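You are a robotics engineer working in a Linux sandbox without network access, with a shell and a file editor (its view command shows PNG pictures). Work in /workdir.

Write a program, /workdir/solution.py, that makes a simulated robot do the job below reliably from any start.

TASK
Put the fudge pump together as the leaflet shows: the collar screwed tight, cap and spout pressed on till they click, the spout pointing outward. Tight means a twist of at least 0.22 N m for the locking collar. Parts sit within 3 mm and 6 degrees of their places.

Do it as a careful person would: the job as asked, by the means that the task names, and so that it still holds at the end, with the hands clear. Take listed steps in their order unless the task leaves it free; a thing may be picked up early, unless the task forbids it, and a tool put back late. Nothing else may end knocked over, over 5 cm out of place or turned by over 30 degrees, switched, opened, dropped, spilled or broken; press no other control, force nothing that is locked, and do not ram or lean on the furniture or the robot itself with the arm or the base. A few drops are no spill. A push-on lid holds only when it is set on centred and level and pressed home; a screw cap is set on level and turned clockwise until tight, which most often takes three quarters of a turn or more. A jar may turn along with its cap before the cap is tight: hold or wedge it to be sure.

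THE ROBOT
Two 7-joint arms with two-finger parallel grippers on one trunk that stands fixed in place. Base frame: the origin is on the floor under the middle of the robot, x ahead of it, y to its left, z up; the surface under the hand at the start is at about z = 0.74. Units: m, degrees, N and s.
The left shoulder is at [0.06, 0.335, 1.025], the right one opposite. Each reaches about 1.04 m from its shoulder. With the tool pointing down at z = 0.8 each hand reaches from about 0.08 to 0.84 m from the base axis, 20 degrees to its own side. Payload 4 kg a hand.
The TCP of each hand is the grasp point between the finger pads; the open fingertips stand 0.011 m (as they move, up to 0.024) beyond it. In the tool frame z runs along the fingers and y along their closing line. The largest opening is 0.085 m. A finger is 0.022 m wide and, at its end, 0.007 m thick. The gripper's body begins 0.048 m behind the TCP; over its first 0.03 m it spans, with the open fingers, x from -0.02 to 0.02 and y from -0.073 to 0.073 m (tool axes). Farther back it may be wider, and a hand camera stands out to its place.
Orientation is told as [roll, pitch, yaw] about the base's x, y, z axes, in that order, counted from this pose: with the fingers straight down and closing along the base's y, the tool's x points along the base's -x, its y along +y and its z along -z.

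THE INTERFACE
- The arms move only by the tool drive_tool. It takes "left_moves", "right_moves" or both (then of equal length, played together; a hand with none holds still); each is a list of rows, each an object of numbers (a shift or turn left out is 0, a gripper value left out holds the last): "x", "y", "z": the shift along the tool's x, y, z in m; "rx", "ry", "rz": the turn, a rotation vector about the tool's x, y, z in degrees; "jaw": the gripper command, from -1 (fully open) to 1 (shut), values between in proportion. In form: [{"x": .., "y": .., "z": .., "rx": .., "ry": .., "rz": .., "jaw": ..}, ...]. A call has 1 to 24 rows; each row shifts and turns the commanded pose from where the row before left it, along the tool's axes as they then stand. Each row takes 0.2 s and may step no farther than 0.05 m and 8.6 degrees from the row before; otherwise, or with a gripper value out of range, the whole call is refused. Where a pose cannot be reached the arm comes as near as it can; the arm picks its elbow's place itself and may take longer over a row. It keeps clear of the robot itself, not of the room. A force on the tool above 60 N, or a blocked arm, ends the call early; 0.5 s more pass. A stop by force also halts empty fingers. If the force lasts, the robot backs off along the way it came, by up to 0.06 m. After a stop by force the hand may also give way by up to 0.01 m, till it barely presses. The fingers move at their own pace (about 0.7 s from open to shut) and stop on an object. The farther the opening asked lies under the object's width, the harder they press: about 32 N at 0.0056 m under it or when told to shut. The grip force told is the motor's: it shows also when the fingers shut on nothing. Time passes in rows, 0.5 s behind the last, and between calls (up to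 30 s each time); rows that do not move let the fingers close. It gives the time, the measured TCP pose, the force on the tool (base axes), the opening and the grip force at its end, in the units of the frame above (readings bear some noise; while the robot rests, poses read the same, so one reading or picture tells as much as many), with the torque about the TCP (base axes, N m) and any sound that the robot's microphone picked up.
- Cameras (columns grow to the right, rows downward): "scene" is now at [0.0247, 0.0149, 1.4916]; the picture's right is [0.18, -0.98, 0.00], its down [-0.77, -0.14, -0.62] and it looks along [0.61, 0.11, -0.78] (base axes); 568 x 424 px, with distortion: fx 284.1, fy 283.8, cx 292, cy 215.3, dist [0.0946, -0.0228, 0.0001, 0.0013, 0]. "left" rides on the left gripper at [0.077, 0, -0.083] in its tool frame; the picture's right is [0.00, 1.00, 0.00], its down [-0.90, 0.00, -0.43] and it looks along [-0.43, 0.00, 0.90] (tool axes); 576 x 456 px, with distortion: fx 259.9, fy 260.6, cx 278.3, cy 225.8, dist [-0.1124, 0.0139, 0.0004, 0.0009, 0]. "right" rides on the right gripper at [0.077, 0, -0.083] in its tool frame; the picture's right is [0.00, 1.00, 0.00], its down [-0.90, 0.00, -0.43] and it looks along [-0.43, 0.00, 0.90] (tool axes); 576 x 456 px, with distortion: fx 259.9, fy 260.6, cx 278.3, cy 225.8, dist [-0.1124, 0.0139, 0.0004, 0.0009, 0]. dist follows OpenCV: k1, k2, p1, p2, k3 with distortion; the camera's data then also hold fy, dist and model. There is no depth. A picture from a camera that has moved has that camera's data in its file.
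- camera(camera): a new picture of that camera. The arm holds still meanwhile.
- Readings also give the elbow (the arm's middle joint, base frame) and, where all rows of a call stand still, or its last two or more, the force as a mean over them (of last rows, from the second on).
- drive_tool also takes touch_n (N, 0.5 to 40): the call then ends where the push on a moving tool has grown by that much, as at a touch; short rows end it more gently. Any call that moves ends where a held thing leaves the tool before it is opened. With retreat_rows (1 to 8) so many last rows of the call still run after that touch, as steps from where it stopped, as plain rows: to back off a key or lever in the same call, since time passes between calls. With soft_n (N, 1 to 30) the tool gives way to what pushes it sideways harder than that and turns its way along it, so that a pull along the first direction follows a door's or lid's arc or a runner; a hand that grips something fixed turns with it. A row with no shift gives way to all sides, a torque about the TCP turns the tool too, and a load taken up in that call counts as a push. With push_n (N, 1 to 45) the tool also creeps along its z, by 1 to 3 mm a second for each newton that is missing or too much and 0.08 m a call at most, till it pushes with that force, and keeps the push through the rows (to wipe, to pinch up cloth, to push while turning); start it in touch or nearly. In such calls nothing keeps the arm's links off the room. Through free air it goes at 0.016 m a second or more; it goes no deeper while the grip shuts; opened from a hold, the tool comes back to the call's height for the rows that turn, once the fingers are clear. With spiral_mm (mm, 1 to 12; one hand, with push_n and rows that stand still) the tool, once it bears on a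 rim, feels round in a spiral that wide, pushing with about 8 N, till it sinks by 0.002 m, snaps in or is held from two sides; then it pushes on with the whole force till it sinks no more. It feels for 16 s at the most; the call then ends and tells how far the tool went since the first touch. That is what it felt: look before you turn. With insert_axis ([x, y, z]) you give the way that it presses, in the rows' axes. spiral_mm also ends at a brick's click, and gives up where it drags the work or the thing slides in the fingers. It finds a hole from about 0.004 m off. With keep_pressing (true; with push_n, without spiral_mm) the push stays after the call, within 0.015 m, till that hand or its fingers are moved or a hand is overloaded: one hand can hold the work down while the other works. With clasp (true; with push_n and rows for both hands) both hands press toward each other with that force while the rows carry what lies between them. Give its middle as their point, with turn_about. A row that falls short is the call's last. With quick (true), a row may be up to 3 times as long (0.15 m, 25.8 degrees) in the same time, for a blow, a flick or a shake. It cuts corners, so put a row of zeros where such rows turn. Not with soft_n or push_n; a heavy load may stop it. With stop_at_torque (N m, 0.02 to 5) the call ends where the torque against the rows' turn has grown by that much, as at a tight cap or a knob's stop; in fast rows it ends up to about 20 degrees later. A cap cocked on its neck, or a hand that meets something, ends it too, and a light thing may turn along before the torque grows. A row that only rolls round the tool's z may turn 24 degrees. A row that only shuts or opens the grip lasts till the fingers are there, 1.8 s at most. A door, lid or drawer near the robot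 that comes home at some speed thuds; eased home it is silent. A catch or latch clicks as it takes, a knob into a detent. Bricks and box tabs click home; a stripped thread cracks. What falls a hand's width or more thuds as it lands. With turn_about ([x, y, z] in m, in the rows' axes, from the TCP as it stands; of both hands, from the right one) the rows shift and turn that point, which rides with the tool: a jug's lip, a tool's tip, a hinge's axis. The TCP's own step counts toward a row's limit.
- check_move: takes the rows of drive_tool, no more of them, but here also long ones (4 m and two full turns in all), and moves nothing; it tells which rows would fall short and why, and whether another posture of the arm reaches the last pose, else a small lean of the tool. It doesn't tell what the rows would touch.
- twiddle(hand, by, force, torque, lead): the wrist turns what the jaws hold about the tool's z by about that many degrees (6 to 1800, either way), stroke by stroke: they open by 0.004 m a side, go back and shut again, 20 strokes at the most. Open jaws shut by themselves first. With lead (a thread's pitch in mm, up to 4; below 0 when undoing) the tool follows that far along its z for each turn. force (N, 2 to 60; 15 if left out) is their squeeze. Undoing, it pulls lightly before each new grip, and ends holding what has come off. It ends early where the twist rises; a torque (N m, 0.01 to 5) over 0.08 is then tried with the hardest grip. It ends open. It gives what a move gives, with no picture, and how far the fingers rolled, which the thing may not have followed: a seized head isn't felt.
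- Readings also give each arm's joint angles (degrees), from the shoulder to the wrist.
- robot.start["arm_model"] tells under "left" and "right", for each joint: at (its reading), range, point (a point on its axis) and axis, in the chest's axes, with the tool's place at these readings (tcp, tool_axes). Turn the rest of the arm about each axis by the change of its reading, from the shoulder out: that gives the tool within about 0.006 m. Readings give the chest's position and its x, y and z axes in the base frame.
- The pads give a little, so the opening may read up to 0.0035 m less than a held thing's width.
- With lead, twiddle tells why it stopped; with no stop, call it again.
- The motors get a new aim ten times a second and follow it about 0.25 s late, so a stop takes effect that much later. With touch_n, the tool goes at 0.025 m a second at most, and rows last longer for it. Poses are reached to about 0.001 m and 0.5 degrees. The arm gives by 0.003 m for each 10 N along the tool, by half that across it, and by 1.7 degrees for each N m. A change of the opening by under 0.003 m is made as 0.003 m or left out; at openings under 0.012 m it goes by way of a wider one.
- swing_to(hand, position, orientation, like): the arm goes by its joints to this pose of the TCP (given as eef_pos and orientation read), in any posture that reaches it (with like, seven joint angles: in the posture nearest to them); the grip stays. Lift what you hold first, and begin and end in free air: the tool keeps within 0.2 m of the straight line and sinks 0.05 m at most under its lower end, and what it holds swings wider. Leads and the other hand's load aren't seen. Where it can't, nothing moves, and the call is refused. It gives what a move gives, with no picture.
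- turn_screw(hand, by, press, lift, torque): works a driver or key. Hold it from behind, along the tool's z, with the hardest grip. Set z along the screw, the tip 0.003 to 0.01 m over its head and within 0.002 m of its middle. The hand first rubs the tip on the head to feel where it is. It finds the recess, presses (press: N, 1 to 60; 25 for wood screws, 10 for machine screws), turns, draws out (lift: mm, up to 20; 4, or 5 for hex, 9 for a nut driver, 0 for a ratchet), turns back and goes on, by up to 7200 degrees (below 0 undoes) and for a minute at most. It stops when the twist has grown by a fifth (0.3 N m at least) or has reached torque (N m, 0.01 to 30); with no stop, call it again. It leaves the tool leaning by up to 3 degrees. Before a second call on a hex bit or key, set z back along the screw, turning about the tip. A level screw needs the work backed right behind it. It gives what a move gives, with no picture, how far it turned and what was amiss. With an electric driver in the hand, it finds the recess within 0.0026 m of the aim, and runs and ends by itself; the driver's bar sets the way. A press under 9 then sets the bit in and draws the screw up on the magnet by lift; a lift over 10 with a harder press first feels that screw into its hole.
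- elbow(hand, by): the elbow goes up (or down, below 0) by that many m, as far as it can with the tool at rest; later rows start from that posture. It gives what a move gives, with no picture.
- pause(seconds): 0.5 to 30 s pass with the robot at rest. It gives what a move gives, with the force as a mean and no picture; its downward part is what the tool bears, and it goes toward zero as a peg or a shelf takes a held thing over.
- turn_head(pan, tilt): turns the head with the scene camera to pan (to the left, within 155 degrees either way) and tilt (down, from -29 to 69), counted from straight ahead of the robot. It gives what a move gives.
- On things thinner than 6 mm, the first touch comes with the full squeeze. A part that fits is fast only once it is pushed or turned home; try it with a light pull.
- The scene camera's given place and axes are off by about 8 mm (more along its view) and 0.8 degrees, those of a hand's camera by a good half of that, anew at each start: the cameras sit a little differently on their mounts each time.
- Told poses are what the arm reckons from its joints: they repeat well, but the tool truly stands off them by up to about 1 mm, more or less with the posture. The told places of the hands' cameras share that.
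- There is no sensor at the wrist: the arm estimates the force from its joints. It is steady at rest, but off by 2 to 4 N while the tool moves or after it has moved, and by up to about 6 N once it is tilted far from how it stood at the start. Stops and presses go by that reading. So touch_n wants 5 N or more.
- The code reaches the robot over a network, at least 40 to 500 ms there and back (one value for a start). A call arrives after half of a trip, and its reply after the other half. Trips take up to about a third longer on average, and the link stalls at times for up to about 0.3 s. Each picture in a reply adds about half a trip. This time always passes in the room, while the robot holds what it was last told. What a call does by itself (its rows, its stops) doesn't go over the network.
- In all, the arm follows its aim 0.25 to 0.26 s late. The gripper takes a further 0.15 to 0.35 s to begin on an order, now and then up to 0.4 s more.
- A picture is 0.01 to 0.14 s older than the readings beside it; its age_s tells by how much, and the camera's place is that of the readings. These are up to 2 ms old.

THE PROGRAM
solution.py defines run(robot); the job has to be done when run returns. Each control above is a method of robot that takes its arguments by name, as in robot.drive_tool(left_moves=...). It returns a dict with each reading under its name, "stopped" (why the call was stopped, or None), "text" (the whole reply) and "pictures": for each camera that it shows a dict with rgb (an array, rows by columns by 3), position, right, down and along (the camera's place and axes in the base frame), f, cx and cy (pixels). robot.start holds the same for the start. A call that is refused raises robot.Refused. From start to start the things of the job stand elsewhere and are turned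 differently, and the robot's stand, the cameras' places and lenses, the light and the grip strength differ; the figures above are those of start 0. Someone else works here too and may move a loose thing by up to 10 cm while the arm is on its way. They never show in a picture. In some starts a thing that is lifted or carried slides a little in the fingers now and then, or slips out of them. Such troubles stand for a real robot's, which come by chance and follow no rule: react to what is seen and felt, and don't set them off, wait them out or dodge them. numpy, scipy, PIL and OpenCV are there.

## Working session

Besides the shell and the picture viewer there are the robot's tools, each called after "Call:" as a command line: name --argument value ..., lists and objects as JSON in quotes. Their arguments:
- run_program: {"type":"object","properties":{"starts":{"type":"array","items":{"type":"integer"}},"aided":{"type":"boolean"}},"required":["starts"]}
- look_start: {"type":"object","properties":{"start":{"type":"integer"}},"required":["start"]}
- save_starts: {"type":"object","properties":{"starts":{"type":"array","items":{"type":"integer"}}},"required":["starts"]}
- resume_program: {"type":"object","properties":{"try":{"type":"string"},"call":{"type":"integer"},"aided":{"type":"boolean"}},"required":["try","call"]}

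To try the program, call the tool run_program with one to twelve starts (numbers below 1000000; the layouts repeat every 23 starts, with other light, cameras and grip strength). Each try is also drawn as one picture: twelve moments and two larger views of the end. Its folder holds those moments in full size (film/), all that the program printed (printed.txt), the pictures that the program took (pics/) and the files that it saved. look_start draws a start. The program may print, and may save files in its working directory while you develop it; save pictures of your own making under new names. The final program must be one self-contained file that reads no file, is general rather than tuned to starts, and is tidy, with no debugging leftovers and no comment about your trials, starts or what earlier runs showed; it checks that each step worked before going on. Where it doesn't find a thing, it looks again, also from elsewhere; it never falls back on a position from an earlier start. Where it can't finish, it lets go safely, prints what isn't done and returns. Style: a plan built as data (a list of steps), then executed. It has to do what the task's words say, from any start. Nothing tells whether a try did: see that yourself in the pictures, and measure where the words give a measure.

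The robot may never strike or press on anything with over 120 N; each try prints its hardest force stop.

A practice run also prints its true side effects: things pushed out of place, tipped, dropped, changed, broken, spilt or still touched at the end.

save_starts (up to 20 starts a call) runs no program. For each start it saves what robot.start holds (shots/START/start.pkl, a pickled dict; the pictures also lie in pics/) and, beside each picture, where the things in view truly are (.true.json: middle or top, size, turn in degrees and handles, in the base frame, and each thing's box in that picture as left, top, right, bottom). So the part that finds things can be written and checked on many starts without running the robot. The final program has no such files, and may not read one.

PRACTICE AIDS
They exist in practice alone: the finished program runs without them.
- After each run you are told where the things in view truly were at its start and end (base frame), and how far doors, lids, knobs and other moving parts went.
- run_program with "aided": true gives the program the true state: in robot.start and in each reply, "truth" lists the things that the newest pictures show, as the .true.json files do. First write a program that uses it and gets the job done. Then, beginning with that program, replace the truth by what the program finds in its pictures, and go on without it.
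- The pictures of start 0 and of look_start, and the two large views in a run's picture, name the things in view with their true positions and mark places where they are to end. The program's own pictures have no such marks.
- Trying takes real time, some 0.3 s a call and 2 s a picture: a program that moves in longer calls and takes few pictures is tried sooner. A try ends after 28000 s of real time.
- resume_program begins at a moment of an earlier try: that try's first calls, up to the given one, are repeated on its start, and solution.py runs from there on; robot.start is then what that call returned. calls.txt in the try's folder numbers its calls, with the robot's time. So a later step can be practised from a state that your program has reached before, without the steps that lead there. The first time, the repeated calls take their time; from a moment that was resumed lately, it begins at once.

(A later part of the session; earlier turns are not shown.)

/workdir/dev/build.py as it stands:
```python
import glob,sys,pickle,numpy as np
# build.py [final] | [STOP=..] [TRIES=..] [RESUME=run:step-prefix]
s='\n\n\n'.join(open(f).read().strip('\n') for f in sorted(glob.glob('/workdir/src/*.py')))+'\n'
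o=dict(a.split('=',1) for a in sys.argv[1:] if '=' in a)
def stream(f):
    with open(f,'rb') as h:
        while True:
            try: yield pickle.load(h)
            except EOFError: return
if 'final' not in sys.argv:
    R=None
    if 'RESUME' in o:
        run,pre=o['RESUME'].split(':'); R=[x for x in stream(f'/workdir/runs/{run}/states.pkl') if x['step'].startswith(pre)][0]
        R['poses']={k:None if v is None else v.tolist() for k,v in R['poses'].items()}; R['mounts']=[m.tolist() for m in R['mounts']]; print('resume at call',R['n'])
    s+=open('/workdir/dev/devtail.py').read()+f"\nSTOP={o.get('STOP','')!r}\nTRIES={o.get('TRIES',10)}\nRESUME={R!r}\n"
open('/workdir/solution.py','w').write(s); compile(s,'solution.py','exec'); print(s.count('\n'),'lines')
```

```bash
cd /workdir && python dev/build.py final && python dev/lint.py; wc -l solution.py; tail -30 solution.py; grep -n "truth\|open(\|pickle\|import" solution.py; cat dev/devtail.py | head -120
```

```text
1822 lines
unused def run
undefined set()
long []
1822 solution.py
    ("put the first ring on", "first ring", ("take", "put", "accept")),
    ("put the second ring on", "second ring", ("take", "put", "accept")),
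    ("press the cap on", "cap", ("take", "put", "accept")),
    ("press the spout on, pointing outward", "spout", ("take", "put", "click_outward", "accept")),
]
LAST_STEP = ("take the hands away", None, ("stand_clear",))


def attempt(fitter, step, tries=10):
    """Carries a step out, trying again after setbacks; tells whether it is done."""
    what, name, actions = step
    for count in range(tries):
        try:
            fitter.planner.whim = 0.7 * min(count, 5)
            fitter.recover()
            for action in actions:
                getattr(fitter, action)(fitter.scene.named.get(name))
            return True
        except Setback as setback:
            print(f"{what}: {setback}")
    return False


def run(robot):
    fitter, steps = Fitter(robot, inventory()), list(PLAN)
    while steps and attempt(fitter, steps[0]):
        steps.pop(0)
    if not attempt(fitter, LAST_STEP, 3):
        print("The hands could not be taken away.")
    print("Not done: " + "; ".join(step[0] for step in steps) if steps else "The pump is put together.")
7:from dataclasses import dataclass
8:from functools import cached_property
9:from itertools import product
11:import cv2
12:import numpy as np
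13:from scipy.spatial.transform import Rotation


# ======== development only
import pickle as _pk, time as _tm
np.set_printoptions(precision=1, suppress=True, linewidth=250)
_LOG=[]; _TXT=open('trace.txt','w'); _ST={'step':'','truth':{},'n':0,'job':None}
def _say(*a):
    print(*a,file=_TXT,flush=True)
def _truth(r):
    for t in r.get('truth') or []: _ST['truth'][t['name']]=t
_call=Arm.call
def _c(self,control,**a):
    _ST['n']+=1
    try: s=_call(self,control,**a)
    except Setback as e: _ST['n']-=1; raise
    r=self.reply; h=self.side; m=a.get(h+'_moves'); ex={k:v for k,v in a.items() if k not in(h+'_moves','hand','position','orientation','like','seconds','insert_axis')}
    if 'push_n' in a and r.get('truth'): ex['T']=[(t['yaw'],t['centre'][2]) for t in r['truth'] if t['name'] in('locking collar','pump body')]
    if s: s=s.replace(' hand)',')').replace('the force on the tool changed by as much as was asked','TOUCH').replace('the torque grew by the amount asked','TORQUE').split('; the comm')[0]
    if control!='pause' or r.get('heard'):
        _say(f"  {_ST['n']} t{r['time']:.0f} {h[0]} {control[:5]}",len(m) if m else '',('jaw' if m and 'jaw' in m[0] else ''),ex or '',self.pose[:3,3]*1000,'F',self.read('contact_force'),'Mz %.2f'%self.read('moment')[2],'w %.1f'%(self.opening*1000),(s or '')[:90],r.get('heard') or '',self.joints.round().astype(int) if control=='swing_to' else '')
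    return s
Arm.call=_c
def _pic(self):
    self.rest(); _ST['n']+=1
    r=self.robot.camera(camera=self.side); p=r['pictures'][self.side]; _truth(r)
    q=dict(p); q['rgb']=cv2.imencode('.png',p['rgb'])[1]
    job=_ST['job']
    e=dict(n=_ST['n'],step=_ST['step'],side=self.side,pic=q,tool=self.pose,mount=self.mount,w=self.opening,truth=r.get('truth'),load=self.load and self.load.name,held=self.held,poses={t.name:None if t.pose is None else t.pose.copy() for t in job.scene.things})
    with open('looks.pkl','ab') as f: _pk.dump(e,f)
    _say(f"  {_ST['n']} picture"); return p
Arm.picture=_pic
_TN={'body':'pump body','cover':'pump cover','cap':'plunger cap','collar':'locking collar','plunger':'pump plunger','spout':'pump spout','spring':'pump spring','small board':'small drying board','large board':'large drying board'}
def _err(th,pose=None):
    pose=th.pose if pose is None else pose
    ts=[t for t in _ST['last'] if t['name']==_TN.get(th.name) or ('ball' in th.name and 'ball' in t['name']) or (th.name.endswith(' ring') and 'portion' in t['name'])] if _ST.get('last') else []
    if pose is None or not ts: return 'at %s'%(None if pose is None else pose[:3,3]*1000)
    def d(t): return (carry(pose,np.array([(.024,0,.035) if 'spout' in t['name'] else (0,0,.008) if 'ball' in t['name'] else (0,0,t['size'][2]/2)]))[0]-t['centre'])*1000
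    t=min(ts,key=lambda t:np.linalg.norm(d(t)))
    return f"err {d(t)} tilt {tilt(pose):.1f}/{t['tilt']}"+('' if th.round and th.name!='body' else f" yaw {wrapped(heading(pose[:3,0])-t['yaw']):.1f}")
_tr=_truth
def _truth(r):
    if r.get('truth'):
        keep=[t for t in _ST.get('last',[]) if t['name'] not in [u['name'] for u in r['truth']]]
        _ST['last']=r['truth']+keep
_cl=climbed
def climbed(*a,**k):
    r=_cl(*a,**k); _ST['score']=r[1].max(); return r
_se=searched
def searched(thing,views,area,floor):
    t=_tm.time(); p,s=_se(thing,views,area,floor); _say(f' searched {thing.name} {len(views)}v {np.ptp(area,axis=0)[0]:.2f} score {s.max(initial=0):.2f}',_err(thing,p[s.argmax()]) if len(p) else None,f'{_tm.time()-t:.1f}s'); return p,s
def _wrap(cls,name,after):
    f=getattr(cls,name)
    def g(self,*a,**k):
        t=_tm.time(); r=f(self,*a,**k); x=after(self,r,*a,**k)
        if x: _say(' '+name,x,f'{_tm.time()-t:.1f}s' if cls is Planner else '')
        return r
    setattr(cls,name,g)
_wrap(Scene,'refit',lambda s,r,th,v:f'{th.name} {_err(th)}')
_wrap(Scene,'gone',lambda s,r,th,v:r and th.name)
_wrap(Fitter,'sight_load',lambda s,r,arm,v:f'{arm.load.name} {_err(arm.load)} like {likeness(arm.load.shape,arm.load.pose[None],[v],1.)[0]:.2f} held {arm.held[:3,3]*1000} {np.degrees(np.arctan2(arm.held[0,2],-arm.held[2,2])):.1f}')
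_wrap(Fitter,'rod_offset',lambda s,r,v:f"{r*1000} {_err(s.scene.named['plunger'],shift(r/2)@s.pump.pose@shift((-.012,0,.072)))}")
_wrap(Fitter,'sight_seat',lambda s,r,p:f'{p.name} score {_ST["score"]:.2f} '+('None' if r is None else f'dz {r[0]*1000:.1f} yaw {r[1]:.1f} {_err(p)}'))
_wrap(Fitter,'wind',lambda s,r,arm,ax,idle:f'{r} idle {idle:.2f}')
_wrap(Arm,'above',lambda s,r,t:f'{r*1000:.1f}')
_wrap(Planner,'picking',lambda s,r,p,aside=False:f'{p.name} aside={aside} NONE' if not r else f'{p.name} aside={aside} {r[0].arm.side} cost {r[0].cost:.1f} swivel {r[0].swivel} w {r[1].width} lean {np.degrees(np.arctan2((inverse(r[0].tool)@r[2])[0,2],-(inverse(r[0].tool)@r[2])[2,2])):.0f} bearing {heading(r[0].tool[:3,0]+r[0].tool[:3,2]):.0f}')
_att=attempt
def attempt(job,step,tries=10):
    _ST['job']=job; _ST['step']=step[0]; _say('==',step[0],_ST['n'])
    with open('states.pkl','ab') as f: _pk.dump(dict(n=_ST['n'],step=step[0],poses={t.name:t.pose for t in job.scene.things},mounts=[a.mount for a in job.arms],parked=[a.parked for a in job.arms],seats={t.name:t.seat is SMALL_VALVE[0] for t in job.scene.named.values()}),f)
    if STOP and step[0].startswith(STOP): raise SystemExit
    return _att(job,step,min(tries,TRIES))
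_init=Setback.__init__
def _si(self,m): _say(' SETBACK',m[:200]); _init(self,m)
Setback.__init__=_si
_run=run
def run(robot):
    try:
        if RESUME: return _resume(robot)
        _run(robot)
    except SystemExit: pass
def _resume(robot):
    job,steps=Fitter(robot,inventory()),list(PLAN); st=RESUME; _ST['n']=st['n']
    while steps[0][0]!=st['step']:
        w,p,a=steps.pop(0)
        if p:
            part=job.scene.named[p]; job.scene.things.remove(part)
            if not part.seat.drops: job.pump.shape=job.pump.shape.plus(part.shape,part.seat.local(part.seat.home))
    for t in job.scene.things: t.pose=None if st['poses'][t.name] is None else np.array(st['poses'][t.name])
    for a,m,p in zip(job.arms,st['mounts'],st['parked']): a.mount=np.array(m); a.parked=p
    while steps and attempt(job,steps[0]): steps.pop(0)
    attempt(job,LAST_STEP,3); print('left',len(steps))
```

```bash
cd /workdir && cat src/20_vision.py
```

```text
# ---------------------------------------------------------------- seeing

MOUNT = frame(np.array([[0, 1, 0], [-0.9032, 0, -0.4293], [-0.4293, 0, 0.9032]]).T, (0.077, 0, -0.083))
FINGER_EDGES = MM * np.array([
    [7.55, -42.6, 11, -4.62, -42.6, 11], [-11, -42.6, 5.07, -11, -42.6, -25.08],
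    [11.58, -42.64, 10.46, 0.35, -42.47, 10.9], [17.32, -33.28, -62.64, 17.35, -38.42, -56.61],
    [12.36, -71.61, -53.29, 12.14, -73.03, -44.11], [10.51, -7.97, -48.69, 10.71, -2.62, -50.2],
    [7.08, -55.78, -22.16, 6.87, -55.89, -10.24], [7.54, -67.7, -34.19, 7.46, -62.29, -32.24],
    [-11.23, -61.23, -42.13, -11.84, -60.15, -53.25]]).reshape(-1, 2, 3)


def blurred(image, sigma):
    return cv2.GaussianBlur(image, (0, 0), sigma)


def gradients(image):
    return [cv2.Sobel(image, -1, *order, scale=1 / 8) for order in ((1, 0), (0, 1))]


def grown(mask, by):
    return cv2.dilate(mask.astype(np.uint8), cv2.getStructuringElement(cv2.MORPH_ELLIPSE, (2 * by + 1,) * 2)) > 0


def sampled(image, pixels):
    """Bilinear samples of an image at complex pixel places (a two-dimensional array)."""
    return cv2.remap(image, pixels.real.astype("f"), pixels.imag.astype("f"), cv2.INTER_LINEAR)


class Lens:
    """Projection from a camera's frame to pixels, as complex numbers: column + row * j."""

    def __init__(self, picture):
        self.focus = (picture["f"], picture.get("fy", picture["f"]))
        self.centre = complex(picture["cx"], picture["cy"])
        self.distortion = [float(k) for k in picture.get("dist", [0] * 5)]

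    def pixels(self, points):
        k1, k2, p1, p2, k3 = self.distortion
        depth = np.maximum(points[..., 2], 0.005)
        x, y = np.clip(points[..., 0] / depth, -3, 3), np.clip(points[..., 1] / depth, -3, 3)
        r2 = x * x + y * y
        scale = 1 + r2 * (k1 + r2 * (k2 + r2 * k3)) + 2 * (p1 * y + p2 * x)
        return self.focus[0] * (x * scale + p2 * r2) + 1j * self.focus[1] * (y * scale + p1 * r2) + self.centre

    def edges(self, points, tangents):
        """Pixels of edge samples, and the edges' unit normals there."""
        pixels = self.pixels(points)
        along = self.pixels(points + 1e-4 * tangents) - pixels
        return pixels, -1j * along / (np.abs(along) + 1e-12)

    def slopes(self, points, normals, pivot):
        """How far edge samples move along their normals as the thing shifts and turns about pivot."""
        pixels = self.pixels(points)
        slope = np.stack([((self.pixels(points + 1e-5 * axis) - pixels) / (normals + 1e-12)).real / 1e-5
                          for axis in (X, Y, Z)], 1)
        return slope, np.cross(points - pivot, slope)


def calibrated_mount(pictures):
    """The camera's pose in the tool frame, from the outline of the open fingers in its pictures."""
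    lens = Lens(pictures[0])
    grey = np.median([picture["rgb"].mean(2) for picture in pictures], 0).astype("f")
    ends = np.r_[FINGER_EDGES, FINGER_EDGES[:, ::-1] * (1, -1, 1)]
    points = np.linspace(ends[:, 0], ends[:, 1], 10, axis=1).reshape(-1, 3)
    tangents = np.repeat(unit(ends[:, 1] - ends[:, 0]), 10, 0)
    offsets = np.array(list(product(range(-12, 13), range(-12, 13), range(-15, 16, 3)))) * MM
    pixels, normals = lens.edges(carry(inverse(MOUNT), points[1::3]) + offsets[:, None], tangents[1::3] @ MOUNT[:3, :3])
    soft = blurred(np.log(grey + 10), 2)
    contrast = np.tanh(sampled(soft, pixels + 4 * normals) - sampled(soft, pixels - 4 * normals)).mean(1)
    seen, grey = shift(offsets[np.argmax(contrast)]) @ inverse(MOUNT), blurred(grey, 0.7)
    drift = np.zeros(6)
    for reach in (8, 6, 4, 3, 2.5, 2.5):
        local = carry(seen, points)
        pixels, normals = lens.edges(local, tangents @ seen[:3, :3].T)
        steps = np.arange(-reach, reach + 0.1, 0.25)
        rise = np.subtract(*[sampled(grey, pixels[:, None] + normals[:, None] * (steps + d)) for d in (0.75, -0.75)])
        peak, top = rise.argmax(1), rise.max(1)
        mass = np.maximum(rise - 0.6 * top[:, None], 0) * (np.abs(steps - steps[peak, None]) < 1.6)
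        good = (top > 12) & (np.abs(steps[peak]) < reach) & (pixels.real > 3) & (pixels.imag < len(grey) - 4)
        step = robust_step(np.hstack(lens.slopes(local, normals, np.zeros(3))), mass @ steps / (mass.sum(1) + 1e-9),
                           good / 0.4 ** 2, reach / 8, np.repeat([0.006, 0.006], 3), drift)
        seen, drift = frame(turn(step[3:], np.degrees(1)), step[:3]) @ seen, drift + step
    return inverse(seen)


def robust_step(slopes, misses, weights, scale, sigmas, drift):
    """The pose change that best closes the misses, with outliers played down and a prior on the total drift."""
    step, prior = np.zeros(6), np.diag(1 / np.square(sigmas))
    for slack in (4, 2, 1, 1, 1):
        weighted = slopes.T * (weights / (1 + ((misses - slopes @ step) / (scale * slack)) ** 2))
        step = np.linalg.solve(weighted @ slopes + prior, weighted @ misses - prior @ drift)
    return step


class View:
    """One picture of a hand camera, with its place and its edge maps. Maps are kept as 16-bit fixed-point numbers."""
    COLOURS = ("teal", "yellow", "plain", "dark")
    LEVEL, ONE = 64, 8192

    def __init__(self, picture, tool, mount, opening):
        self.lens, self.tool, self.pose = Lens(picture), tool, tool @ mount
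        image = blurred(picture["rgb"].astype("f"), 0.7)
        dx, dy = gradients(image)
        xx, yy, xy = (blurred((a * b).mean(2), 0.7) for a, b in ((dx, dx), (dy, dy), (dx, dy)))
        self.faint = max(3.0, 2.5 * float(np.sqrt(np.median(xx + yy))))
        self.image = np.int16(self.LEVEL * image)
        self.grain = np.int16(self.ONE * np.dstack([xx - yy, 2 * xy]) / (xx + yy + self.faint ** 2)[..., None])
        red, green, blue = np.moveaxis(image, 2, 0)
        teal = (red < 0.7 * green) & (blue > 0.7 * green)
        yellow = (blue < 0.5 * green) & (red > 0.9 * green) & (red > 70)
        light = image.max(2) > max(95, 0.62 * np.percentile(image.max(2), 65))
        masks = [teal, yellow, ~teal & ~yellow, ~grown(light, 2)]
        self.flags = np.packbits(np.dstack(masks + list(map(grown, masks, (2, 2, 2, 5)))), 2, "little")[..., 0]
        self.hand = self.covered([carry(tool, piece) for piece in hand_pieces(opening)], 4)
        self.hand[[0, 1, -2, -1]] = self.hand[:, [0, 1, -2, -1]] = True
        self.free, self.maps = ~self.hand, {}

    def coloured(self, colour, nearly=False):
        """The free pixels that have a colour, or that lie next to it."""
        return self.free & (self.flags & 1 << self.COLOURS.index(colour) + 4 * nearly > 0)

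    def covered(self, hulls, margin):
        mask = np.zeros_like(self.flags)
        for hull in hulls:
            local = carry(inverse(self.pose), hull)
            pixels = self.lens.pixels(local[3 * local[:, 2] > np.abs(local[:, :2]).max(1)])
            if len(pixels) > 2:
                cv2.fillConvexPoly(mask, cv2.convexHull(np.int32(np.round(np.c_[pixels.real, pixels.imag]))), 1)
        return grown(mask, margin)

    def exclude(self, things, level=TABLE):
        """From now on, pay no heed to what is covered by the pieces of these things that stand over a level."""
        hulls = [carry(thing.pose, hull) for thing in things for hull in thing.shape.hulls]
        hulls = [hull for hull in hulls if hull[:, 2].max() > level]
        self.free, self.maps = ~self.hand & ~self.covered(hulls, 2), {}
        return self

    def at(self, image, pixels):
        rows, columns = image.shape[:2]
        return image[np.clip(pixels.imag + 0.5, 0, rows - 1).astype(int),
                     np.clip(pixels.real + 0.5, 0, columns - 1).astype(int)]

    def shows(self, points):
        """The share of the points that the picture has a free view of."""
        local = carry(inverse(self.pose), points)
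        return float(np.mean(self.at(self.free, self.lens.pixels(local)) & (local[:, 2] > 0.05)))

    def sparkle(self):
        """How strongly edges of all directions meet at each pixel, as they do on small shiny things."""
        green = self.image[..., 1] / np.float32(self.LEVEL)
        dx, dy = (slope / (green + 20) * self.coloured("plain") for slope in gradients(green))
        xx, yy, xy = (blurred(a * b, 3) for a, b in ((dx, dx), (dy, dy), (dx, dy)))
        least = np.maximum(xx + yy - np.hypot(xx - yy, 2 * xy), 0)
        return least / (least + 0.04 ** 2)

    def evidence(self, colour, blur):
        """Per pixel: edge direction (two channels), presence of such a thing, and whether the pixel counts."""
        if colour not in self.maps:
            hint = np.int16(self.ONE * (self.sparkle() if colour == "plain" else self.coloured(colour)))
            self.maps = {colour: np.dstack([self.grain * self.coloured(colour, True)[..., None], hint])}
        if blur not in self.maps:
            soft = np.dstack([blurred(self.maps[colour], blur), np.full(self.free.shape, self.ONE, np.int16)])
            self.maps = {colour: self.maps[colour], blur: soft * self.free[..., None]}
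        return self.maps[blur]

    def probe(self, shape, pose, reach):
        """Slopes, misses and weights of a shape's edges against the nearest edges in the picture."""
        relative = inverse(self.pose) @ pose
        points, tangents = shape.outline(inverse(relative)[:3, 3])
        points = carry(relative, points)
        pixels, normals = self.lens.edges(points, tangents @ relative[:3, :3].T)
        free = self.at(self.free, pixels)
        if not free.any():
            return np.zeros((0, 3)), np.zeros((0, 3)), np.zeros(0), np.zeros(0)
        points, pixels, normals = points[free], pixels[free], normals[free]
        steps = np.arange(-reach - 1.5, reach + 1.6, 0.5)
        left, mid, right = (sampled(self.image, pixels[:, None] + normals[:, None] * (steps + aside)) / self.LEVEL
                            for aside in (-1j, 0, 1j))
        profile, steps = (left + 2 * mid + right) / 4, steps[3:-3]
        across, along = (np.sqrt((change ** 2).mean(2)) / 2
                         for change in (profile[:, 4:] - profile[:, :-4], (right - left)[:, 3:-3]))
        before, here, after = across[:, :-2], across[:, 1:-1], across[:, 2:]
        usable = self.at(self.coloured(shape.colour, True), pixels[:, None] + normals[:, None] * steps)
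        peaks = (here > before) & (here >= after) & (here > 1.5 * along) & usable
        best = np.argmax(peaks * np.sqrt(here) * np.exp(-(steps / reach) ** 2), 1)
        before, here, after, found = (a[np.arange(len(best)), best] for a in (before, here, after, peaks))
        misses = steps[best] + 0.25 * np.clip((after - before) / (2 * here - before - after + 1e-6), -1, 1)
        slopes = self.lens.slopes(points, normals, np.zeros(3))[0] @ self.pose[:3, :3].T
        return slopes, carry(self.pose, points), misses, found * here ** 2 / (here ** 2 + self.faint ** 2)


def likeness(shape, poses, views, blur, count=128):
    """How well a shape's outline matches the pictures, for many poses at once: 0 by chance, 1 at best."""
    total, seen = np.zeros(len(poses)), np.zeros(len(poses))
    middle = shape.edges[:, :3].mean(0, keepdims=True)
    middles, size = carry(poses, middle)[:, 0], np.linalg.norm(shape.edges[:, :3] - middle, axis=1).max()
    for view in views:
        evidence = view.evidence(shape.colour, blur)
        x, y, depth = carry(inverse(view.pose), middles).T
        inside = np.flatnonzero((np.abs(x) < 1.4 * depth + size) & (np.abs(y) < 1.1 * depth + size))
        for chunk in np.array_split(inside, len(inside) // 2000 + 1) if len(inside) else ():
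            relative = (inverse(view.pose) @ poses[chunk]).astype("f")
            samples = shape.sketch(-(relative[:, None, :3, 3] @ relative[:, :3, :3])[:, 0], count)
            points = carry(relative, samples[..., :3])
            tangents = samples[..., 3:] @ np.swapaxes(relative[:, :3, :3], 1, 2)
            u, v = (tangents[..., k] * points[..., 2] - points[..., k] * tangents[..., 2] for k in (0, 1))
            found = sampled(evidence, view.lens.pixels(points)) / np.float32(view.ONE)
            match = (found[..., 0] * (v * v - u * u) - found[..., 1] * 2 * u * v) / (u * u + v * v + 1e-12)
            total[chunk] += (match + shape.sparkle * found[..., 2]).mean(1)
            seen[chunk] += found[..., 3].mean(1)
    return total / (seen + 0.25 * len(views) ** 0.5)


def refined(shape, pose, views, sigmas, pivot, axes=np.eye(3)):
    """The pose that lays a shape's edges on those in the pictures; sigmas (mm, degrees) say how far it may go."""
    sigmas, drift = np.r_[np.multiply(sigmas[:3], MM), np.radians(sigmas[3:])], np.zeros(6)
    axes = np.kron(np.eye(2), axes)
    for reach in (4, 3, 2, 2, 1.5):
        slopes, points, misses, weights = map(np.concatenate, zip(*[view.probe(shape, pose, reach) for view in views]))
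        slopes = np.c_[slopes, np.cross(points - carry(pose, pivot[None]), slopes)] @ axes
        step = robust_step(slopes, misses, weights / 2, reach / 3, sigmas, drift)
        pose, drift = nudged(pose, axes @ step, pivot), drift + step
    return pose
```

Call:
run_program --starts '[4000,4001,4002,4003,4004,4005,4006,4007,4008,4009,4010,4011]'

```text
start 4000: the program ran to its end; ended at 1981 s after 1199 calls; force stops 0; side effects: none; picture: runs/034_start4000/film.png
truly, at the start (base frame, m): large valve ball middle [0.635, -0.094, 0.757], turned 155.0 degrees; pump spring middle [0.408, 0.293, 0.765], turned 51.0 degrees; pump plunger middle [0.55, 0.133, 0.799], turned 115.0 degrees; pump cover middle [0.725, 0.546, 0.761], turned -140.0 degrees; portion ring middle [0.755, -0.154, 0.747], turned -36.0 degrees; portion ring middle [0.62, 0.05, 0.755], turned 1.0 degrees; small valve ball middle [0.633, 0.09, 0.747], turned 100.0 degrees; locking collar middle [0.48, -0.234, 0.757], turned -156.0 degrees; plunger cap middle [0.848, -0.066, 0.757], turned -99.0 degrees; pump spout middle [0.734, -0.042, 0.755], turned 79.0 degrees; pump body middle [0.65, 0.188, 0.798], turned -90.0 degrees; small drying board middle [0.628, -0.05, 0.772], turned -90.0 degrees; large drying board middle [0.677, 0.439, 0.751], turned -87.0 degrees
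truly, at the end (base frame, m): pump cover middle [0.652, 0.193, 0.849], turned -91.0 degrees; portion ring middle [0.652, 0.2, 0.885], turned -115.0 degrees; portion ring middle [0.652, 0.2, 0.899], turned -67.0 degrees; locking collar middle [0.653, 0.2, 0.861], turned -153.0 degrees; plunger cap middle [0.652, 0.199, 0.932], turned -17.0 degrees; pump spout middle [0.652, 0.13, 0.879], turned -90.0 degrees; large drying board middle [0.677, 0.439, 0.751], turned -87.0 degrees
put the cover on: the cover stopped 16.4 mm short of its seat
press the cap on: the cap is not where it was
The pump is put together.

start 4001: the program ran to its end; ended at 2397 s after 1520 calls; force stops 0; side effects: none; picture: runs/034_start4001/film.png
truly, at the start (base frame, m): large valve ball middle [0.585, 0.094, 0.749], turned 9.0 degrees; pump spring middle [0.464, -0.006, 0.765], turned -109.0 degrees; pump plunger middle [0.493, 0.103, 0.799], turned -162.0 degrees; pump cover middle [0.644, 0.353, 0.761], turned -106.0 degrees; portion ring middle [0.493, -0.147, 0.747], turned 172.0 degrees; portion ring middle [0.68, -0.191, 0.755], turned -109.0 degrees; small valve ball middle [0.58, -0.392, 0.747], turned -87.0 degrees; locking collar middle [0.697, -0.357, 0.762], turned 139.0 degrees; plunger cap middle [0.504, -0.07, 0.757], turned -116.0 degrees; pump spout middle [0.779, -0.034, 0.751], turned -121.0 degrees; pump body middle [0.65, -0.012, 0.798], turned -90.0 degrees; small drying board middle [0.684, -0.227, 0.772], turned -92.0 degrees; large drying board middle [0.697, 0.252, 0.751], turned -84.0 degrees
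truly, at the end (base frame, m): portion ring middle [0.493, -0.147, 0.747], turned 172.0 degrees; locking collar middle [0.697, -0.357, 0.762], turned 139.0 degrees; plunger cap middle [0.504, -0.07, 0.757], turned -116.0 degrees
make room round the pump: the spout cannot be set down as it sits in the hand
put the cover on: the cover is not seen in its place
put the cover on: the fingers did not shut on the cover as they should
put the cover on: the cover is not to be seen
put the cover on: the cover is not to be seen
put the cover on: the cover is not to be seen
put the cover on: the cover is not to be seen
put the cover on: the cover is not to be seen
put the cover on: the cover is not to be seen
put the cover on: the cover is not to be seen
put the cover on: the cover is not to be seen
Not done: put the cover on; screw the collar on tight; put the first ring on; put the second ring on; press the cap on; press the spout on, pointing outward

start 4002: the program ran to its end; ended at 1817 s after 1076 calls; force stops 0; side effects: none; picture: runs/034_start4002/film.png
truly, at the start (base frame, m): large valve ball middle [0.769, -0.34, 0.749], turned -157.0 degrees; pump spring middle [0.778, 0.07, 0.765], turned -88.0 degrees; pump plunger middle [0.555, 0.042, 0.799], turned 102.0 degrees; pump cover middle [0.551, 0.448, 0.76], turned 18.0 degrees; portion ring middle [0.509, -0.173, 0.747], turned 51.0 degrees; portion ring middle [0.579, -0.16, 0.755], turned 176.0 degrees; small valve ball middle [0.756, -0.17, 0.747], turned -149.0 degrees; locking collar middle [0.771, -0.016, 0.757], turned -35.0 degrees; plunger cap middle [0.63, -0.081, 0.764], turned -57.0 degrees; pump spout middle [0.761, -0.219, 0.751], turned 149.0 degrees; pump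 body middle [0.65, 0.088, 0.798], turned -90.0 degrees; small drying board middle [0.65, -0.145, 0.772], turned -90.0 degrees; large drying board middle [0.599, 0.349, 0.751], turned -107.0 degrees
truly, at the end (base frame, m): pump cover middle [0.654, 0.097, 0.849], turned -91.0 degrees; locking collar middle [0.653, 0.102, 0.861], turned -42.0 degrees; plunger cap middle [0.653, 0.102, 0.932], turned 10.0 degrees; pump spout middle [0.653, 0.032, 0.879], turned -90.0 degrees; large drying board middle [0.599, 0.349, 0.751], turned -107.0 degrees
The pump is put together.

start 4003: the program ran to its end; ended at 1602 s after 1071 calls; force stops 0; side effects: none; picture: runs/034_start4003/film.png
truly, at the start (base frame, m): large valve ball middle [0.599, -0.003, 0.749], turned -172.0 degrees; pump spring middle [0.779, -0.032, 0.765], turned -163.0 degrees; pump plunger middle [0.535, 0.26, 0.799], turned 71.0 degrees; pump cover middle [0.651, 0.436, 0.765], turned 161.0 degrees; portion ring middle [0.79, 0.049, 0.747], turned 40.0 degrees; portion ring middle [0.532, 0.154, 0.747], turned -98.0 degrees; small valve ball middle [0.503, -0.018, 0.747], turned -33.0 degrees; locking collar middle [0.781, -0.237, 0.757], turned -122.0 degrees; plunger cap middle [0.626, -0.175, 0.764], turned 12.0 degrees; pump spout middle [0.52, -0.084, 0.751], turned -13.0 degrees; small drying board middle [0.65, -0.145, 0.772], turned -90.0 degrees; pump body middle [0.65, 0.088, 0.798], turned -90.0 degrees; large drying board middle [0.674, 0.365, 0.751], turned -87.0 degrees
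truly, at the end (base frame, m): pump cover middle [0.655, 0.098, 0.849], turned -94.0 degrees; locking collar middle [0.655, 0.104, 0.861], turned -135.0 degrees; plunger cap middle [0.654, 0.104, 0.932], turned 71.0 degrees; pump spout middle [0.649, 0.034, 0.879], turned -95.0 degrees; large drying board middle [0.674, 0.365, 0.751], turned -87.0 degrees
The pump is put together.

start 4004: the program ran to its end; ended at 1791 s after 1136 calls; force stops 0; side effects: none; picture: runs/034_start4004/film.png
truly, at the start (base frame, m): large valve ball middle [0.704, -0.198, 0.757], turned 36.0 degrees; pump spring middle [0.485, 0.072, 0.765], turned -61.0 degrees; pump plunger middle [0.758, 0.138, 0.799], turned 176.0 degrees; pump cover middle [0.626, 0.395, 0.764], turned -116.0 degrees; portion ring middle [0.788, 0.01, 0.747], turned 33.0 degrees; portion ring middle [0.706, -0.249, 0.755], turned 35.0 degrees; small valve ball middle [0.659, 0.124, 0.747], turned -76.0 degrees; locking collar middle [0.525, -0.113, 0.757], turned 176.0 degrees; plunger cap middle [0.488, -0.185, 0.757], turned -177.0 degrees; pump spout middle [0.664, -0.115, 0.761], turned 106.0 degrees; large drying board middle [0.681, 0.331, 0.751], turned -74.0 degrees; small drying board middle [0.678, -0.187, 0.772], turned -81.0 degrees; pump body middle [0.65, 0.038, 0.798], turned -90.0 degrees
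truly, at the end (base frame, m): pump cover middle [0.653, 0.043, 0.849], turned -90.0 degrees; portion ring middle [0.653, 0.049, 0.899], turned -26.0 degrees; portion ring middle [0.653, 0.049, 0.885], turned -33.0 degrees; locking collar middle [0.652, 0.049, 0.861], turned -21.0 degrees; plunger cap middle [0.653, 0.049, 0.932], turned -136.0 degrees; pump spout middle [0.652, -0.021, 0.879], turned -90.0 degrees; large drying board middle [0.681, 0.331, 0.751], turned -74.0 degrees
screw the collar on tight: the collar has slipped out of the fingers
screw the collar on tight: the arm was stopped on its way: stopped (right hand): the held thing left the tool; the commanded pose is now the measured one
put the first ring on: the arm was stopped on its way: stopped (right hand): the held thing left the tool; the commanded pose is now the measured one
The pump is put together.

start 4005: the program ran to its end; ended at 1678 s after 1149 calls; force stops 0; side effects: none; picture: runs/034_start4005/film.png
truly, at the start (base frame, m): large valve ball middle [0.645, -0.209, 0.757], turned -80.0 degrees; pump spring middle [0.444, 0.216, 0.765], turned 106.0 degrees; pump plunger middle [0.485, 0.069, 0.799], turned 144.0 degrees; pump cover middle [0.764, 0.302, 0.761], turned 94.0 degrees; portion ring middle [0.614, -0.387, 0.747], turned 85.0 degrees; portion ring middle [0.499, -0.289, 0.747], turned 75.0 degrees; small valve ball middle [0.763, -0.151, 0.747], turned 2.0 degrees; locking collar middle [0.402, -0.076, 0.757], turned -73.0 degrees; plunger cap middle [0.749, 0.048, 0.757], turned 23.0 degrees; pump spout middle [0.51, -0.082, 0.751], turned -150.0 degrees; large drying board middle [0.701, 0.233, 0.751], turned -83.0 degrees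; pump body middle [0.65, -0.012, 0.798], turned -90.0 degrees; small drying board middle [0.65, -0.245, 0.772], turned -90.0 degrees
truly, at the end (base frame, m): pump cover middle [0.652, -0.008, 0.849], turned -90.0 degrees; portion ring middle [0.652, -0.001, 0.885], turned 107.0 degrees; portion ring middle [0.652, -0.002, 0.899], turned 93.0 degrees; locking collar middle [0.652, -0.001, 0.861], turned -113.0 degrees; plunger cap middle [0.652, -0.002, 0.932], turned 4.0 degrees; pump spout middle [0.651, -0.071, 0.879], turned -91.0 degrees
put the cover on: something has been moved
screw the collar on tight: the collar has slipped out of the fingers
screw the collar on tight: the arm was stopped on its way: stopped (left hand): the held thing left the tool; the commanded pose is now the measured one
The pump is put together.

start 4006: the program ran to its end; ended at 2300 s after 1203 calls; force stops 0; side effects: none; picture: runs/034_start4006/film.png
truly, at the start (base frame, m): large valve ball middle [0.476, -0.07, 0.749], turned -161.0 degrees; pump spring middle [0.537, 0.135, 0.756], turned 164.0 degrees; pump plunger middle [0.47, 0.259, 0.807], turned -121.0 degrees; pump cover middle [0.572, 0.446, 0.758], turned 115.0 degrees; portion ring middle [0.519, 0.046, 0.747], turned 64.0 degrees; portion ring middle [0.447, 0.018, 0.747], turned 86.0 degrees; small valve ball middle [0.709, -0.239, 0.755], turned 106.0 degrees; locking collar middle [0.797, -0.181, 0.757], turned 16.0 degrees; plunger cap middle [0.754, -0.033, 0.757], turned 30.0 degrees; pump spout middle [0.755, -0.31, 0.756], turned -160.0 degrees; large drying board middle [0.565, 0.303, 0.751], turned -105.0 degrees; pump body middle [0.65, 0.038, 0.798], turned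 -90.0 degrees; small drying board middle [0.65, -0.195, 0.772], turned -90.0 degrees
truly, at the end (base frame, m): pump cover middle [0.651, 0.044, 0.849], turned -91.0 degrees; portion ring middle [0.652, 0.05, 0.885], turned -12.0 degrees; portion ring middle [0.652, 0.051, 0.899], turned 5.0 degrees; locking collar middle [0.652, 0.05, 0.861], turned 93.0 degrees; plunger cap middle [0.652, 0.05, 0.932], turned 26.0 degrees; pump spout middle [0.651, -0.02, 0.879], turned -91.0 degrees; large drying board middle [0.565, 0.303, 0.751], turned -105.0 degrees
press the spout on, pointing outward: the arm was stopped on its way: stopped (right hand): the held thing left the tool; the commanded pose is now the measured one
press the spout on, pointing outward: the fingers did not shut on the spout
The pump is put together.

start 4007: the program ran to its end; ended at 1871 s after 1125 calls; force stops 0; side effects: none; picture: runs/034_start4007/film.png
truly, at the start (base frame, m): large valve ball middle [0.713, -0.294, 0.749], turned 3.0 degrees; pump spring middle [0.55, 0.364, 0.765], turned -72.0 degrees; pump plunger middle [0.61, 0.309, 0.807], turned -160.0 degrees; pump cover middle [0.727, 0.421, 0.763], turned 167.0 degrees; portion ring middle [0.865, -0.189, 0.747], turned 141.0 degrees; portion ring middle [0.768, -0.184, 0.747], turned -147.0 degrees; small valve ball middle [0.678, -0.269, 0.747], turned -32.0 degrees; locking collar middle [0.783, 0.021, 0.757], turned -10.0 degrees; plunger cap middle [0.559, -0.301, 0.757], turned 58.0 degrees; pump spout middle [0.506, -0.214, 0.751], turned -175.0 degrees; pump body middle [0.65, 0.088, 0.798], turned -90.0 degrees; small drying board middle [0.65, -0.145, 0.772], turned -90.0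 degrees
truly, at the end (base frame, m): pump cover middle [0.657, 0.091, 0.849], turned -94.0 degrees; portion ring middle [0.657, 0.097, 0.899], turned 143.0 degrees; portion ring middle [0.657, 0.097, 0.885], turned 147.0 degrees; locking collar middle [0.657, 0.097, 0.861], turned -8.0 degrees; plunger cap middle [0.657, 0.097, 0.932], turned 155.0 degrees; pump spout middle [0.652, 0.027, 0.879], turned -95.0 degrees
put the plunger in: the arm was stopped on its way: stopped (left hand): the held thing left the tool; the commanded pose is now the measured one
put the plunger in: something has been moved
The pump is put together.

start 4008: the program ran to its end; ended at 2220 s after 1320 calls; force stops 0; side effects: none; picture: runs/034_start4008/film.png
truly, at the start (base frame, m): large valve ball middle [0.652, -0.291, 0.757], turned 115.0 degrees; pump spring middle [0.828, 0.132, 0.765], turned 79.0 degrees; pump plunger middle [0.604, 0.015, 0.799], turned 25.0 degrees; pump cover middle [0.607, 0.347, 0.758], turned 104.0 degrees; portion ring middle [0.613, -0.132, 0.752], turned -112.0 degrees; portion ring middle [0.559, -0.104, 0.747], turned -167.0 degrees; small valve ball middle [0.657, -0.244, 0.755], turned 23.0 degrees; locking collar middle [0.851, -0.194, 0.757], turned 5.0 degrees; plunger cap middle [0.608, -0.343, 0.757], turned -87.0 degrees; pump spout middle [0.705, -0.261, 0.759], turned -55.0 degrees; pump body middle [0.7, 0.038, 0.798], turned -90.0 degrees; large drying board middle [0.712, 0.313, 0.751], turned -82.0 degrees; small drying board middle [0.7, -0.195, 0.772], turned -90.0 degrees
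truly, at the end (base frame, m): pump cover middle [0.705, 0.045, 0.849], turned -89.0 degrees; portion ring middle [0.704, 0.05, 0.899], turned 162.0 degrees; portion ring middle [0.704, 0.05, 0.885], turned -176.0 degrees; locking collar middle [0.704, 0.05, 0.861], turned 1.0 degrees; plunger cap middle [0.703, 0.051, 0.932], turned -149.0 degrees; pump spout middle [0.705, -0.02, 0.879], turned -89.0 degrees
press the spout on, pointing outward: the spout stopped 7.6 mm short of its seat
press the spout on, pointing outward: the spout stopped 6.6 mm short of its seat
press the spout on, pointing outward: the spout stopped 8.4 mm short of its seat
press the spout on, pointing outward: the spout stopped 8.0 mm short of its seat
The pump is put together.

start 4009: the program ran to its end; ended at 1810 s after 1195 calls; force stops 0; side effects: none; picture: runs/034_start4009/film.png
truly, at the start (base frame, m): large valve ball middle [0.577, 0.116, 0.749], turned -134.0 degrees; pump spring middle [0.595, 0.05, 0.765], turned -42.0 degrees; pump plunger middle [0.569, 0.29, 0.799], turned -130.0 degrees; pump cover middle [0.784, 0.396, 0.762], turned -89.0 degrees; portion ring middle [0.548, -0.111, 0.747], turned -110.0 degrees; portion ring middle [0.572, -0.062, 0.747], turned -19.0 degrees; small valve ball middle [0.742, -0.167, 0.755], turned -116.0 degrees; locking collar middle [0.802, -0.028, 0.761], turned -150.0 degrees; plunger cap middle [0.586, -0.244, 0.757], turned -52.0 degrees; pump spout middle [0.783, -0.28, 0.755], turned -83.0 degrees; small drying board middle [0.722, -0.153, 0.772], turned -92.0 degrees; pump body middle [0.7, 0.088, 0.798], turned -90.0 degrees
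truly, at the end (base frame, m): pump cover middle [0.702, 0.095, 0.849], turned -90.0 degrees; portion ring middle [0.702, 0.1, 0.899], turned -61.0 degrees; portion ring middle [0.702, 0.1, 0.885], turned -1.0 degrees; locking collar middle [0.702, 0.101, 0.861], turned 156.0 degrees; plunger cap middle [0.702, 0.101, 0.932], turned -9.0 degrees; pump spout middle [0.703, 0.031, 0.879], turned -90.0 degrees
put the cover on: the cover is not seen in its place
The pump is put together.

start 4010: the program ran to its end; ended at 2188 s after 1189 calls; force stops 0; side effects: none; picture: runs/034_start4010/film.png
truly, at the start (base frame, m): large valve ball middle [0.555, 0.078, 0.749], turned -144.0 degrees; pump spring middle [0.501, 0.028, 0.765], turned -72.0 degrees; pump plunger middle [0.415, 0.228, 0.752], turned -105.0 degrees; pump cover middle [0.614, 0.289, 0.765], turned 72.0 degrees; portion ring middle [0.497, -0.06, 0.747], turned 144.0 degrees; portion ring middle [0.549, -0.041, 0.747], turned 162.0 degrees; small valve ball middle [0.598, 0.077, 0.747], turned 149.0 degrees; locking collar middle [0.767, -0.065, 0.757], turned 121.0 degrees; plunger cap middle [0.539, -0.429, 0.757], turned 178.0 degrees; pump spout middle [0.75, -0.332, 0.754], turned -75.0 degrees; large drying board middle [0.602, 0.26, 0.751], turned -111.0 degrees; pump body middle [0.65, -0.012, 0.798], turned -90.0 degrees; small drying board middle [0.65, -0.245, 0.772], turned -90.0 degrees
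truly, at the end (base frame, m): pump plunger middle [0.656, 0.009, 0.871], turned 133.0 degrees; pump cover middle [0.654, 0.003, 0.849], turned -100.0 degrees; portion ring middle [0.656, 0.009, 0.899], turned 147.0 degrees; portion ring middle [0.656, 0.009, 0.885], turned 47.0 degrees; small valve ball middle [0.648, -0.036, 0.841], turned 63.0 degrees; locking collar middle [0.655, 0.009, 0.861], turned 77.0 degrees; plunger cap middle [0.656, 0.009, 0.932], turned -96.0 degrees; pump spout middle [0.644, -0.06, 0.879], turned -100.0 degrees; large drying board middle [0.602, 0.26, 0.751], turned -111.0 degrees
put the plunger in: the plunger stopped 42.2 mm short of its seat
put the plunger in: the plunger stopped 41.7 mm short of its seat
The pump is put together.

start 4011: the program ran to its end; ended at 1519 s after 1036 calls; force stops 0; side effects: none; picture: runs/034_start4011/film.png
truly, at the start (base frame, m): large valve ball middle [0.721, 0.034, 0.749], turned -164.0 degrees; pump spring middle [0.527, 0.268, 0.765], turned -34.0 degrees; pump plunger middle [0.719, 0.289, 0.807], turned 39.0 degrees; pump cover middle [0.694, 0.47, 0.765], turned -1.0 degrees; portion ring middle [0.508, -0.092, 0.755], turned 21.0 degrees; portion ring middle [0.51, 0.119, 0.747], turned 153.0 degrees; small valve ball middle [0.546, 0.172, 0.747], turned -151.0 degrees; locking collar middle [0.581, -0.3, 0.757], turned 64.0 degrees; plunger cap middle [0.513, 0.001, 0.764], turned -82.0 degrees; pump spout middle [0.62, -0.156, 0.754], turned 120.0 degrees; large drying board middle [0.692, 0.395, 0.751], turned -86.0 degrees; pump body middle [0.65, 0.138, 0.798], turned -90.0 degrees; small drying board middle [0.526, -0.07, 0.772], turned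 -80.0 degrees
truly, at the end (base frame, m): pump cover middle [0.653, 0.144, 0.849], turned -91.0 degrees; portion ring middle [0.653, 0.15, 0.899], turned -65.0 degrees; portion ring middle [0.653, 0.15, 0.885], turned 97.0 degrees; locking collar middle [0.653, 0.15, 0.861], turned 152.0 degrees; plunger cap middle [0.652, 0.15, 0.932], turned -149.0 degrees; pump spout middle [0.652, 0.08, 0.879], turned -91.0 degrees; large drying board middle [0.692, 0.395, 0.751], turned -86.0 degrees
The pump is put together.
```

View /workdir/runs/034_start4001/film.png

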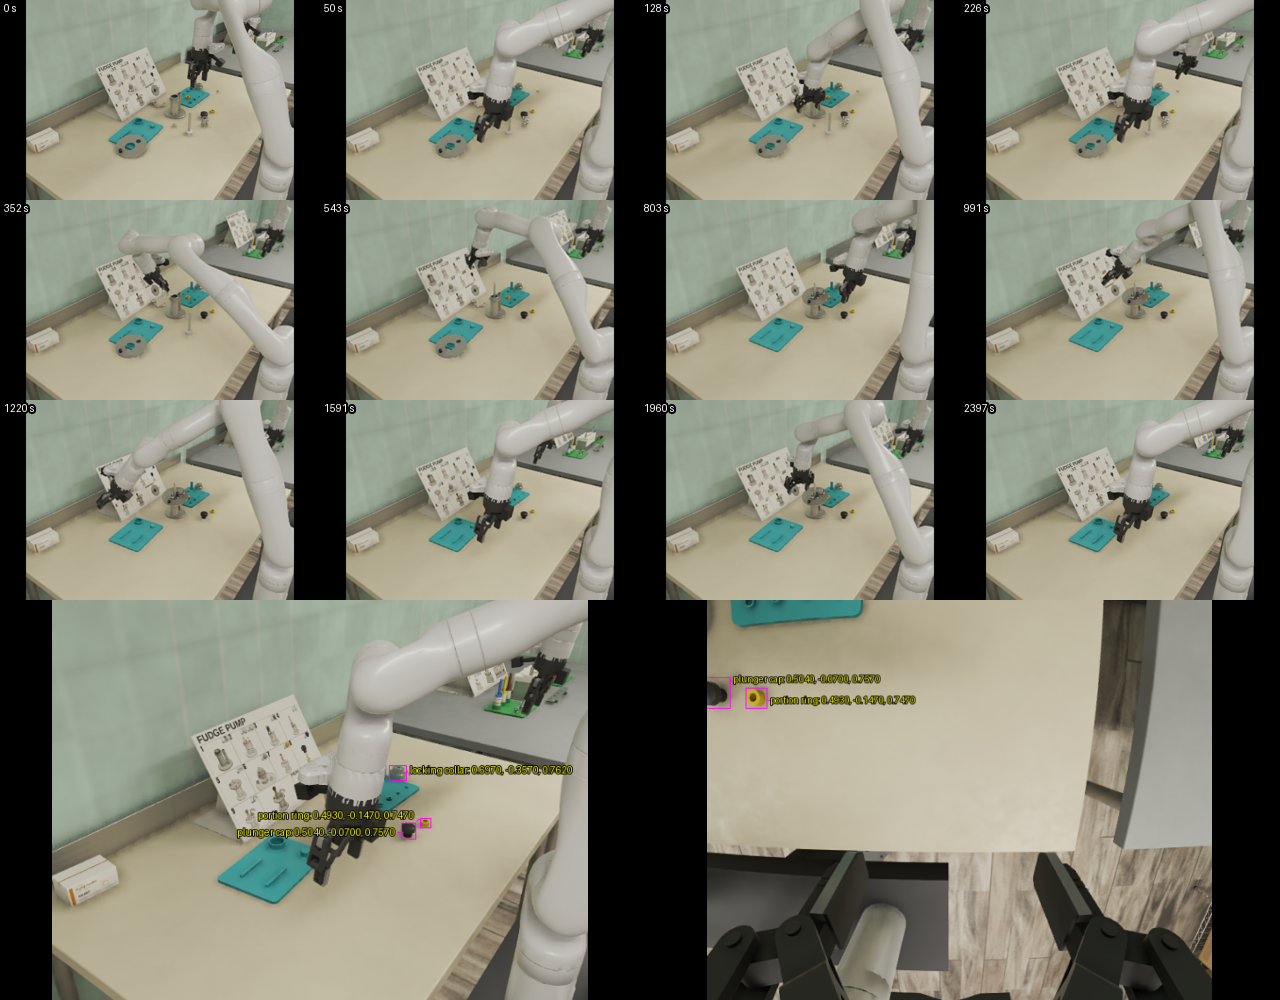

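```bash
cd /workdir; ls runs/034_start4001 runs/034_start4001/film; ls runs/034_start4001/pics | wc -l; ls runs/034_start4001/pics | head -5; sed -n 1,12p runs/034_start4001/calls.txt | cut -c1-200; grep -n "camera" runs/034_start4001/calls.txt | awk '{print $1,$2,$3,$4,$5}' | sed -n 40,110p | tr '\n' ';'
```

```text
runs/034_start4001:
calls.txt
film
film.png
pics
printed.txt
solution.py

runs/034_start4001/film:
00_0s.png
01_50s.png
02_128s.png
03_226s.png
04_352s.png
05_543s.png
06_803s.png
07_991s.png
08_1220s.png
09_1591s.png
10_1960s.png
11_2397s.png
558
000_left.json
000_left.png
000_right.json
000_right.png
000_scene.json
1 1.1 s pause
2 2.3 s pause
3 5.9 s swing_to
4 9.6 s swing_to
5 10.8 s pause
6 15.9 s swing_to
7 21.1 s swing_to
8 22.3 s pause
9 23.5 s pause
10 23.6 s camera
11 25.7 s swing_to
12 26.9 s pause
329:329 511.1 s camera ;334:334 518.6 s camera ;340:340 526.2 s camera ;349:349 547.2 s camera ;370:370 593.1 s camera ;376:376 599.9 s camera ;381:381 605.2 s camera ;388:388 624.0 s camera ;402:402 645.5 s camera ;408:408 651.6 s camera ;414:414 658.1 s camera ;437:437 689.2 s camera ;441:441 694.0 s camera ;445:445 698.5 s camera ;450:450 706.1 s camera ;454:454 710.6 s camera ;458:458 715.0 s camera ;462:462 721.5 s camera ;466:466 726.1 s camera ;470:470 730.6 s camera ;477:477 744.9 s camera ;481:481 749.4 s camera ;485:485 753.9 s camera ;496:496 779.6 s camera ;516:516 809.0 s camera ;520:520 813.6 s camera ;524:524 818.8 s camera ;529:529 826.8 s camera ;533:533 832.1 s camera ;537:537 836.7 s camera ;544:544 847.8 s camera ;548:548 852.4 s camera ;552:552 857.5 s camera ;556:556 864.2 s camera ;560:560 869.6 s camera ;564:564 874.2 s camera ;572:572 894.4 s camera ;576:576 898.9 s camera ;580:580 904.2 s camera ;585:585 912.2 s camera ;589:589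 917.7 s camera ;593:593 922.3 s camera ;600:600 933.5 s camera ;604:604 938.0 s camera ;608:608 943.3 s camera ;612:612 950.0 s camera ;616:616 955.5 s camera ;620:620 960.1 s camera ;628:628 982.1 s camera ;632:632 986.6 s camera ;636:636 992.0 s camera ;641:641 1000.1 s camera ;645:645 1005.5 s camera ;649:649 1010.1 s camera ;656:656 1021.5 s camera ;660:660 1026.2 s camera ;664:664 1031.3 s camera ;668:668 1038.1 s camera ;672:672 1043.6 s camera ;676:676 1048.2 s camera ;680:680 1063.2 s camera ;684:684 1067.6 s camera ;689:689 1075.0 s camera ;697:697 1093.0 s camera ;701:701 1097.6 s camera ;705:705 1102.8 s camera ;710:710 1111.0 s camera ;714:714 1116.5 s camera ;718:718 1121.0 s camera ;725:725 1132.2 s camera ;729:729 1136.8 s camera ;
```

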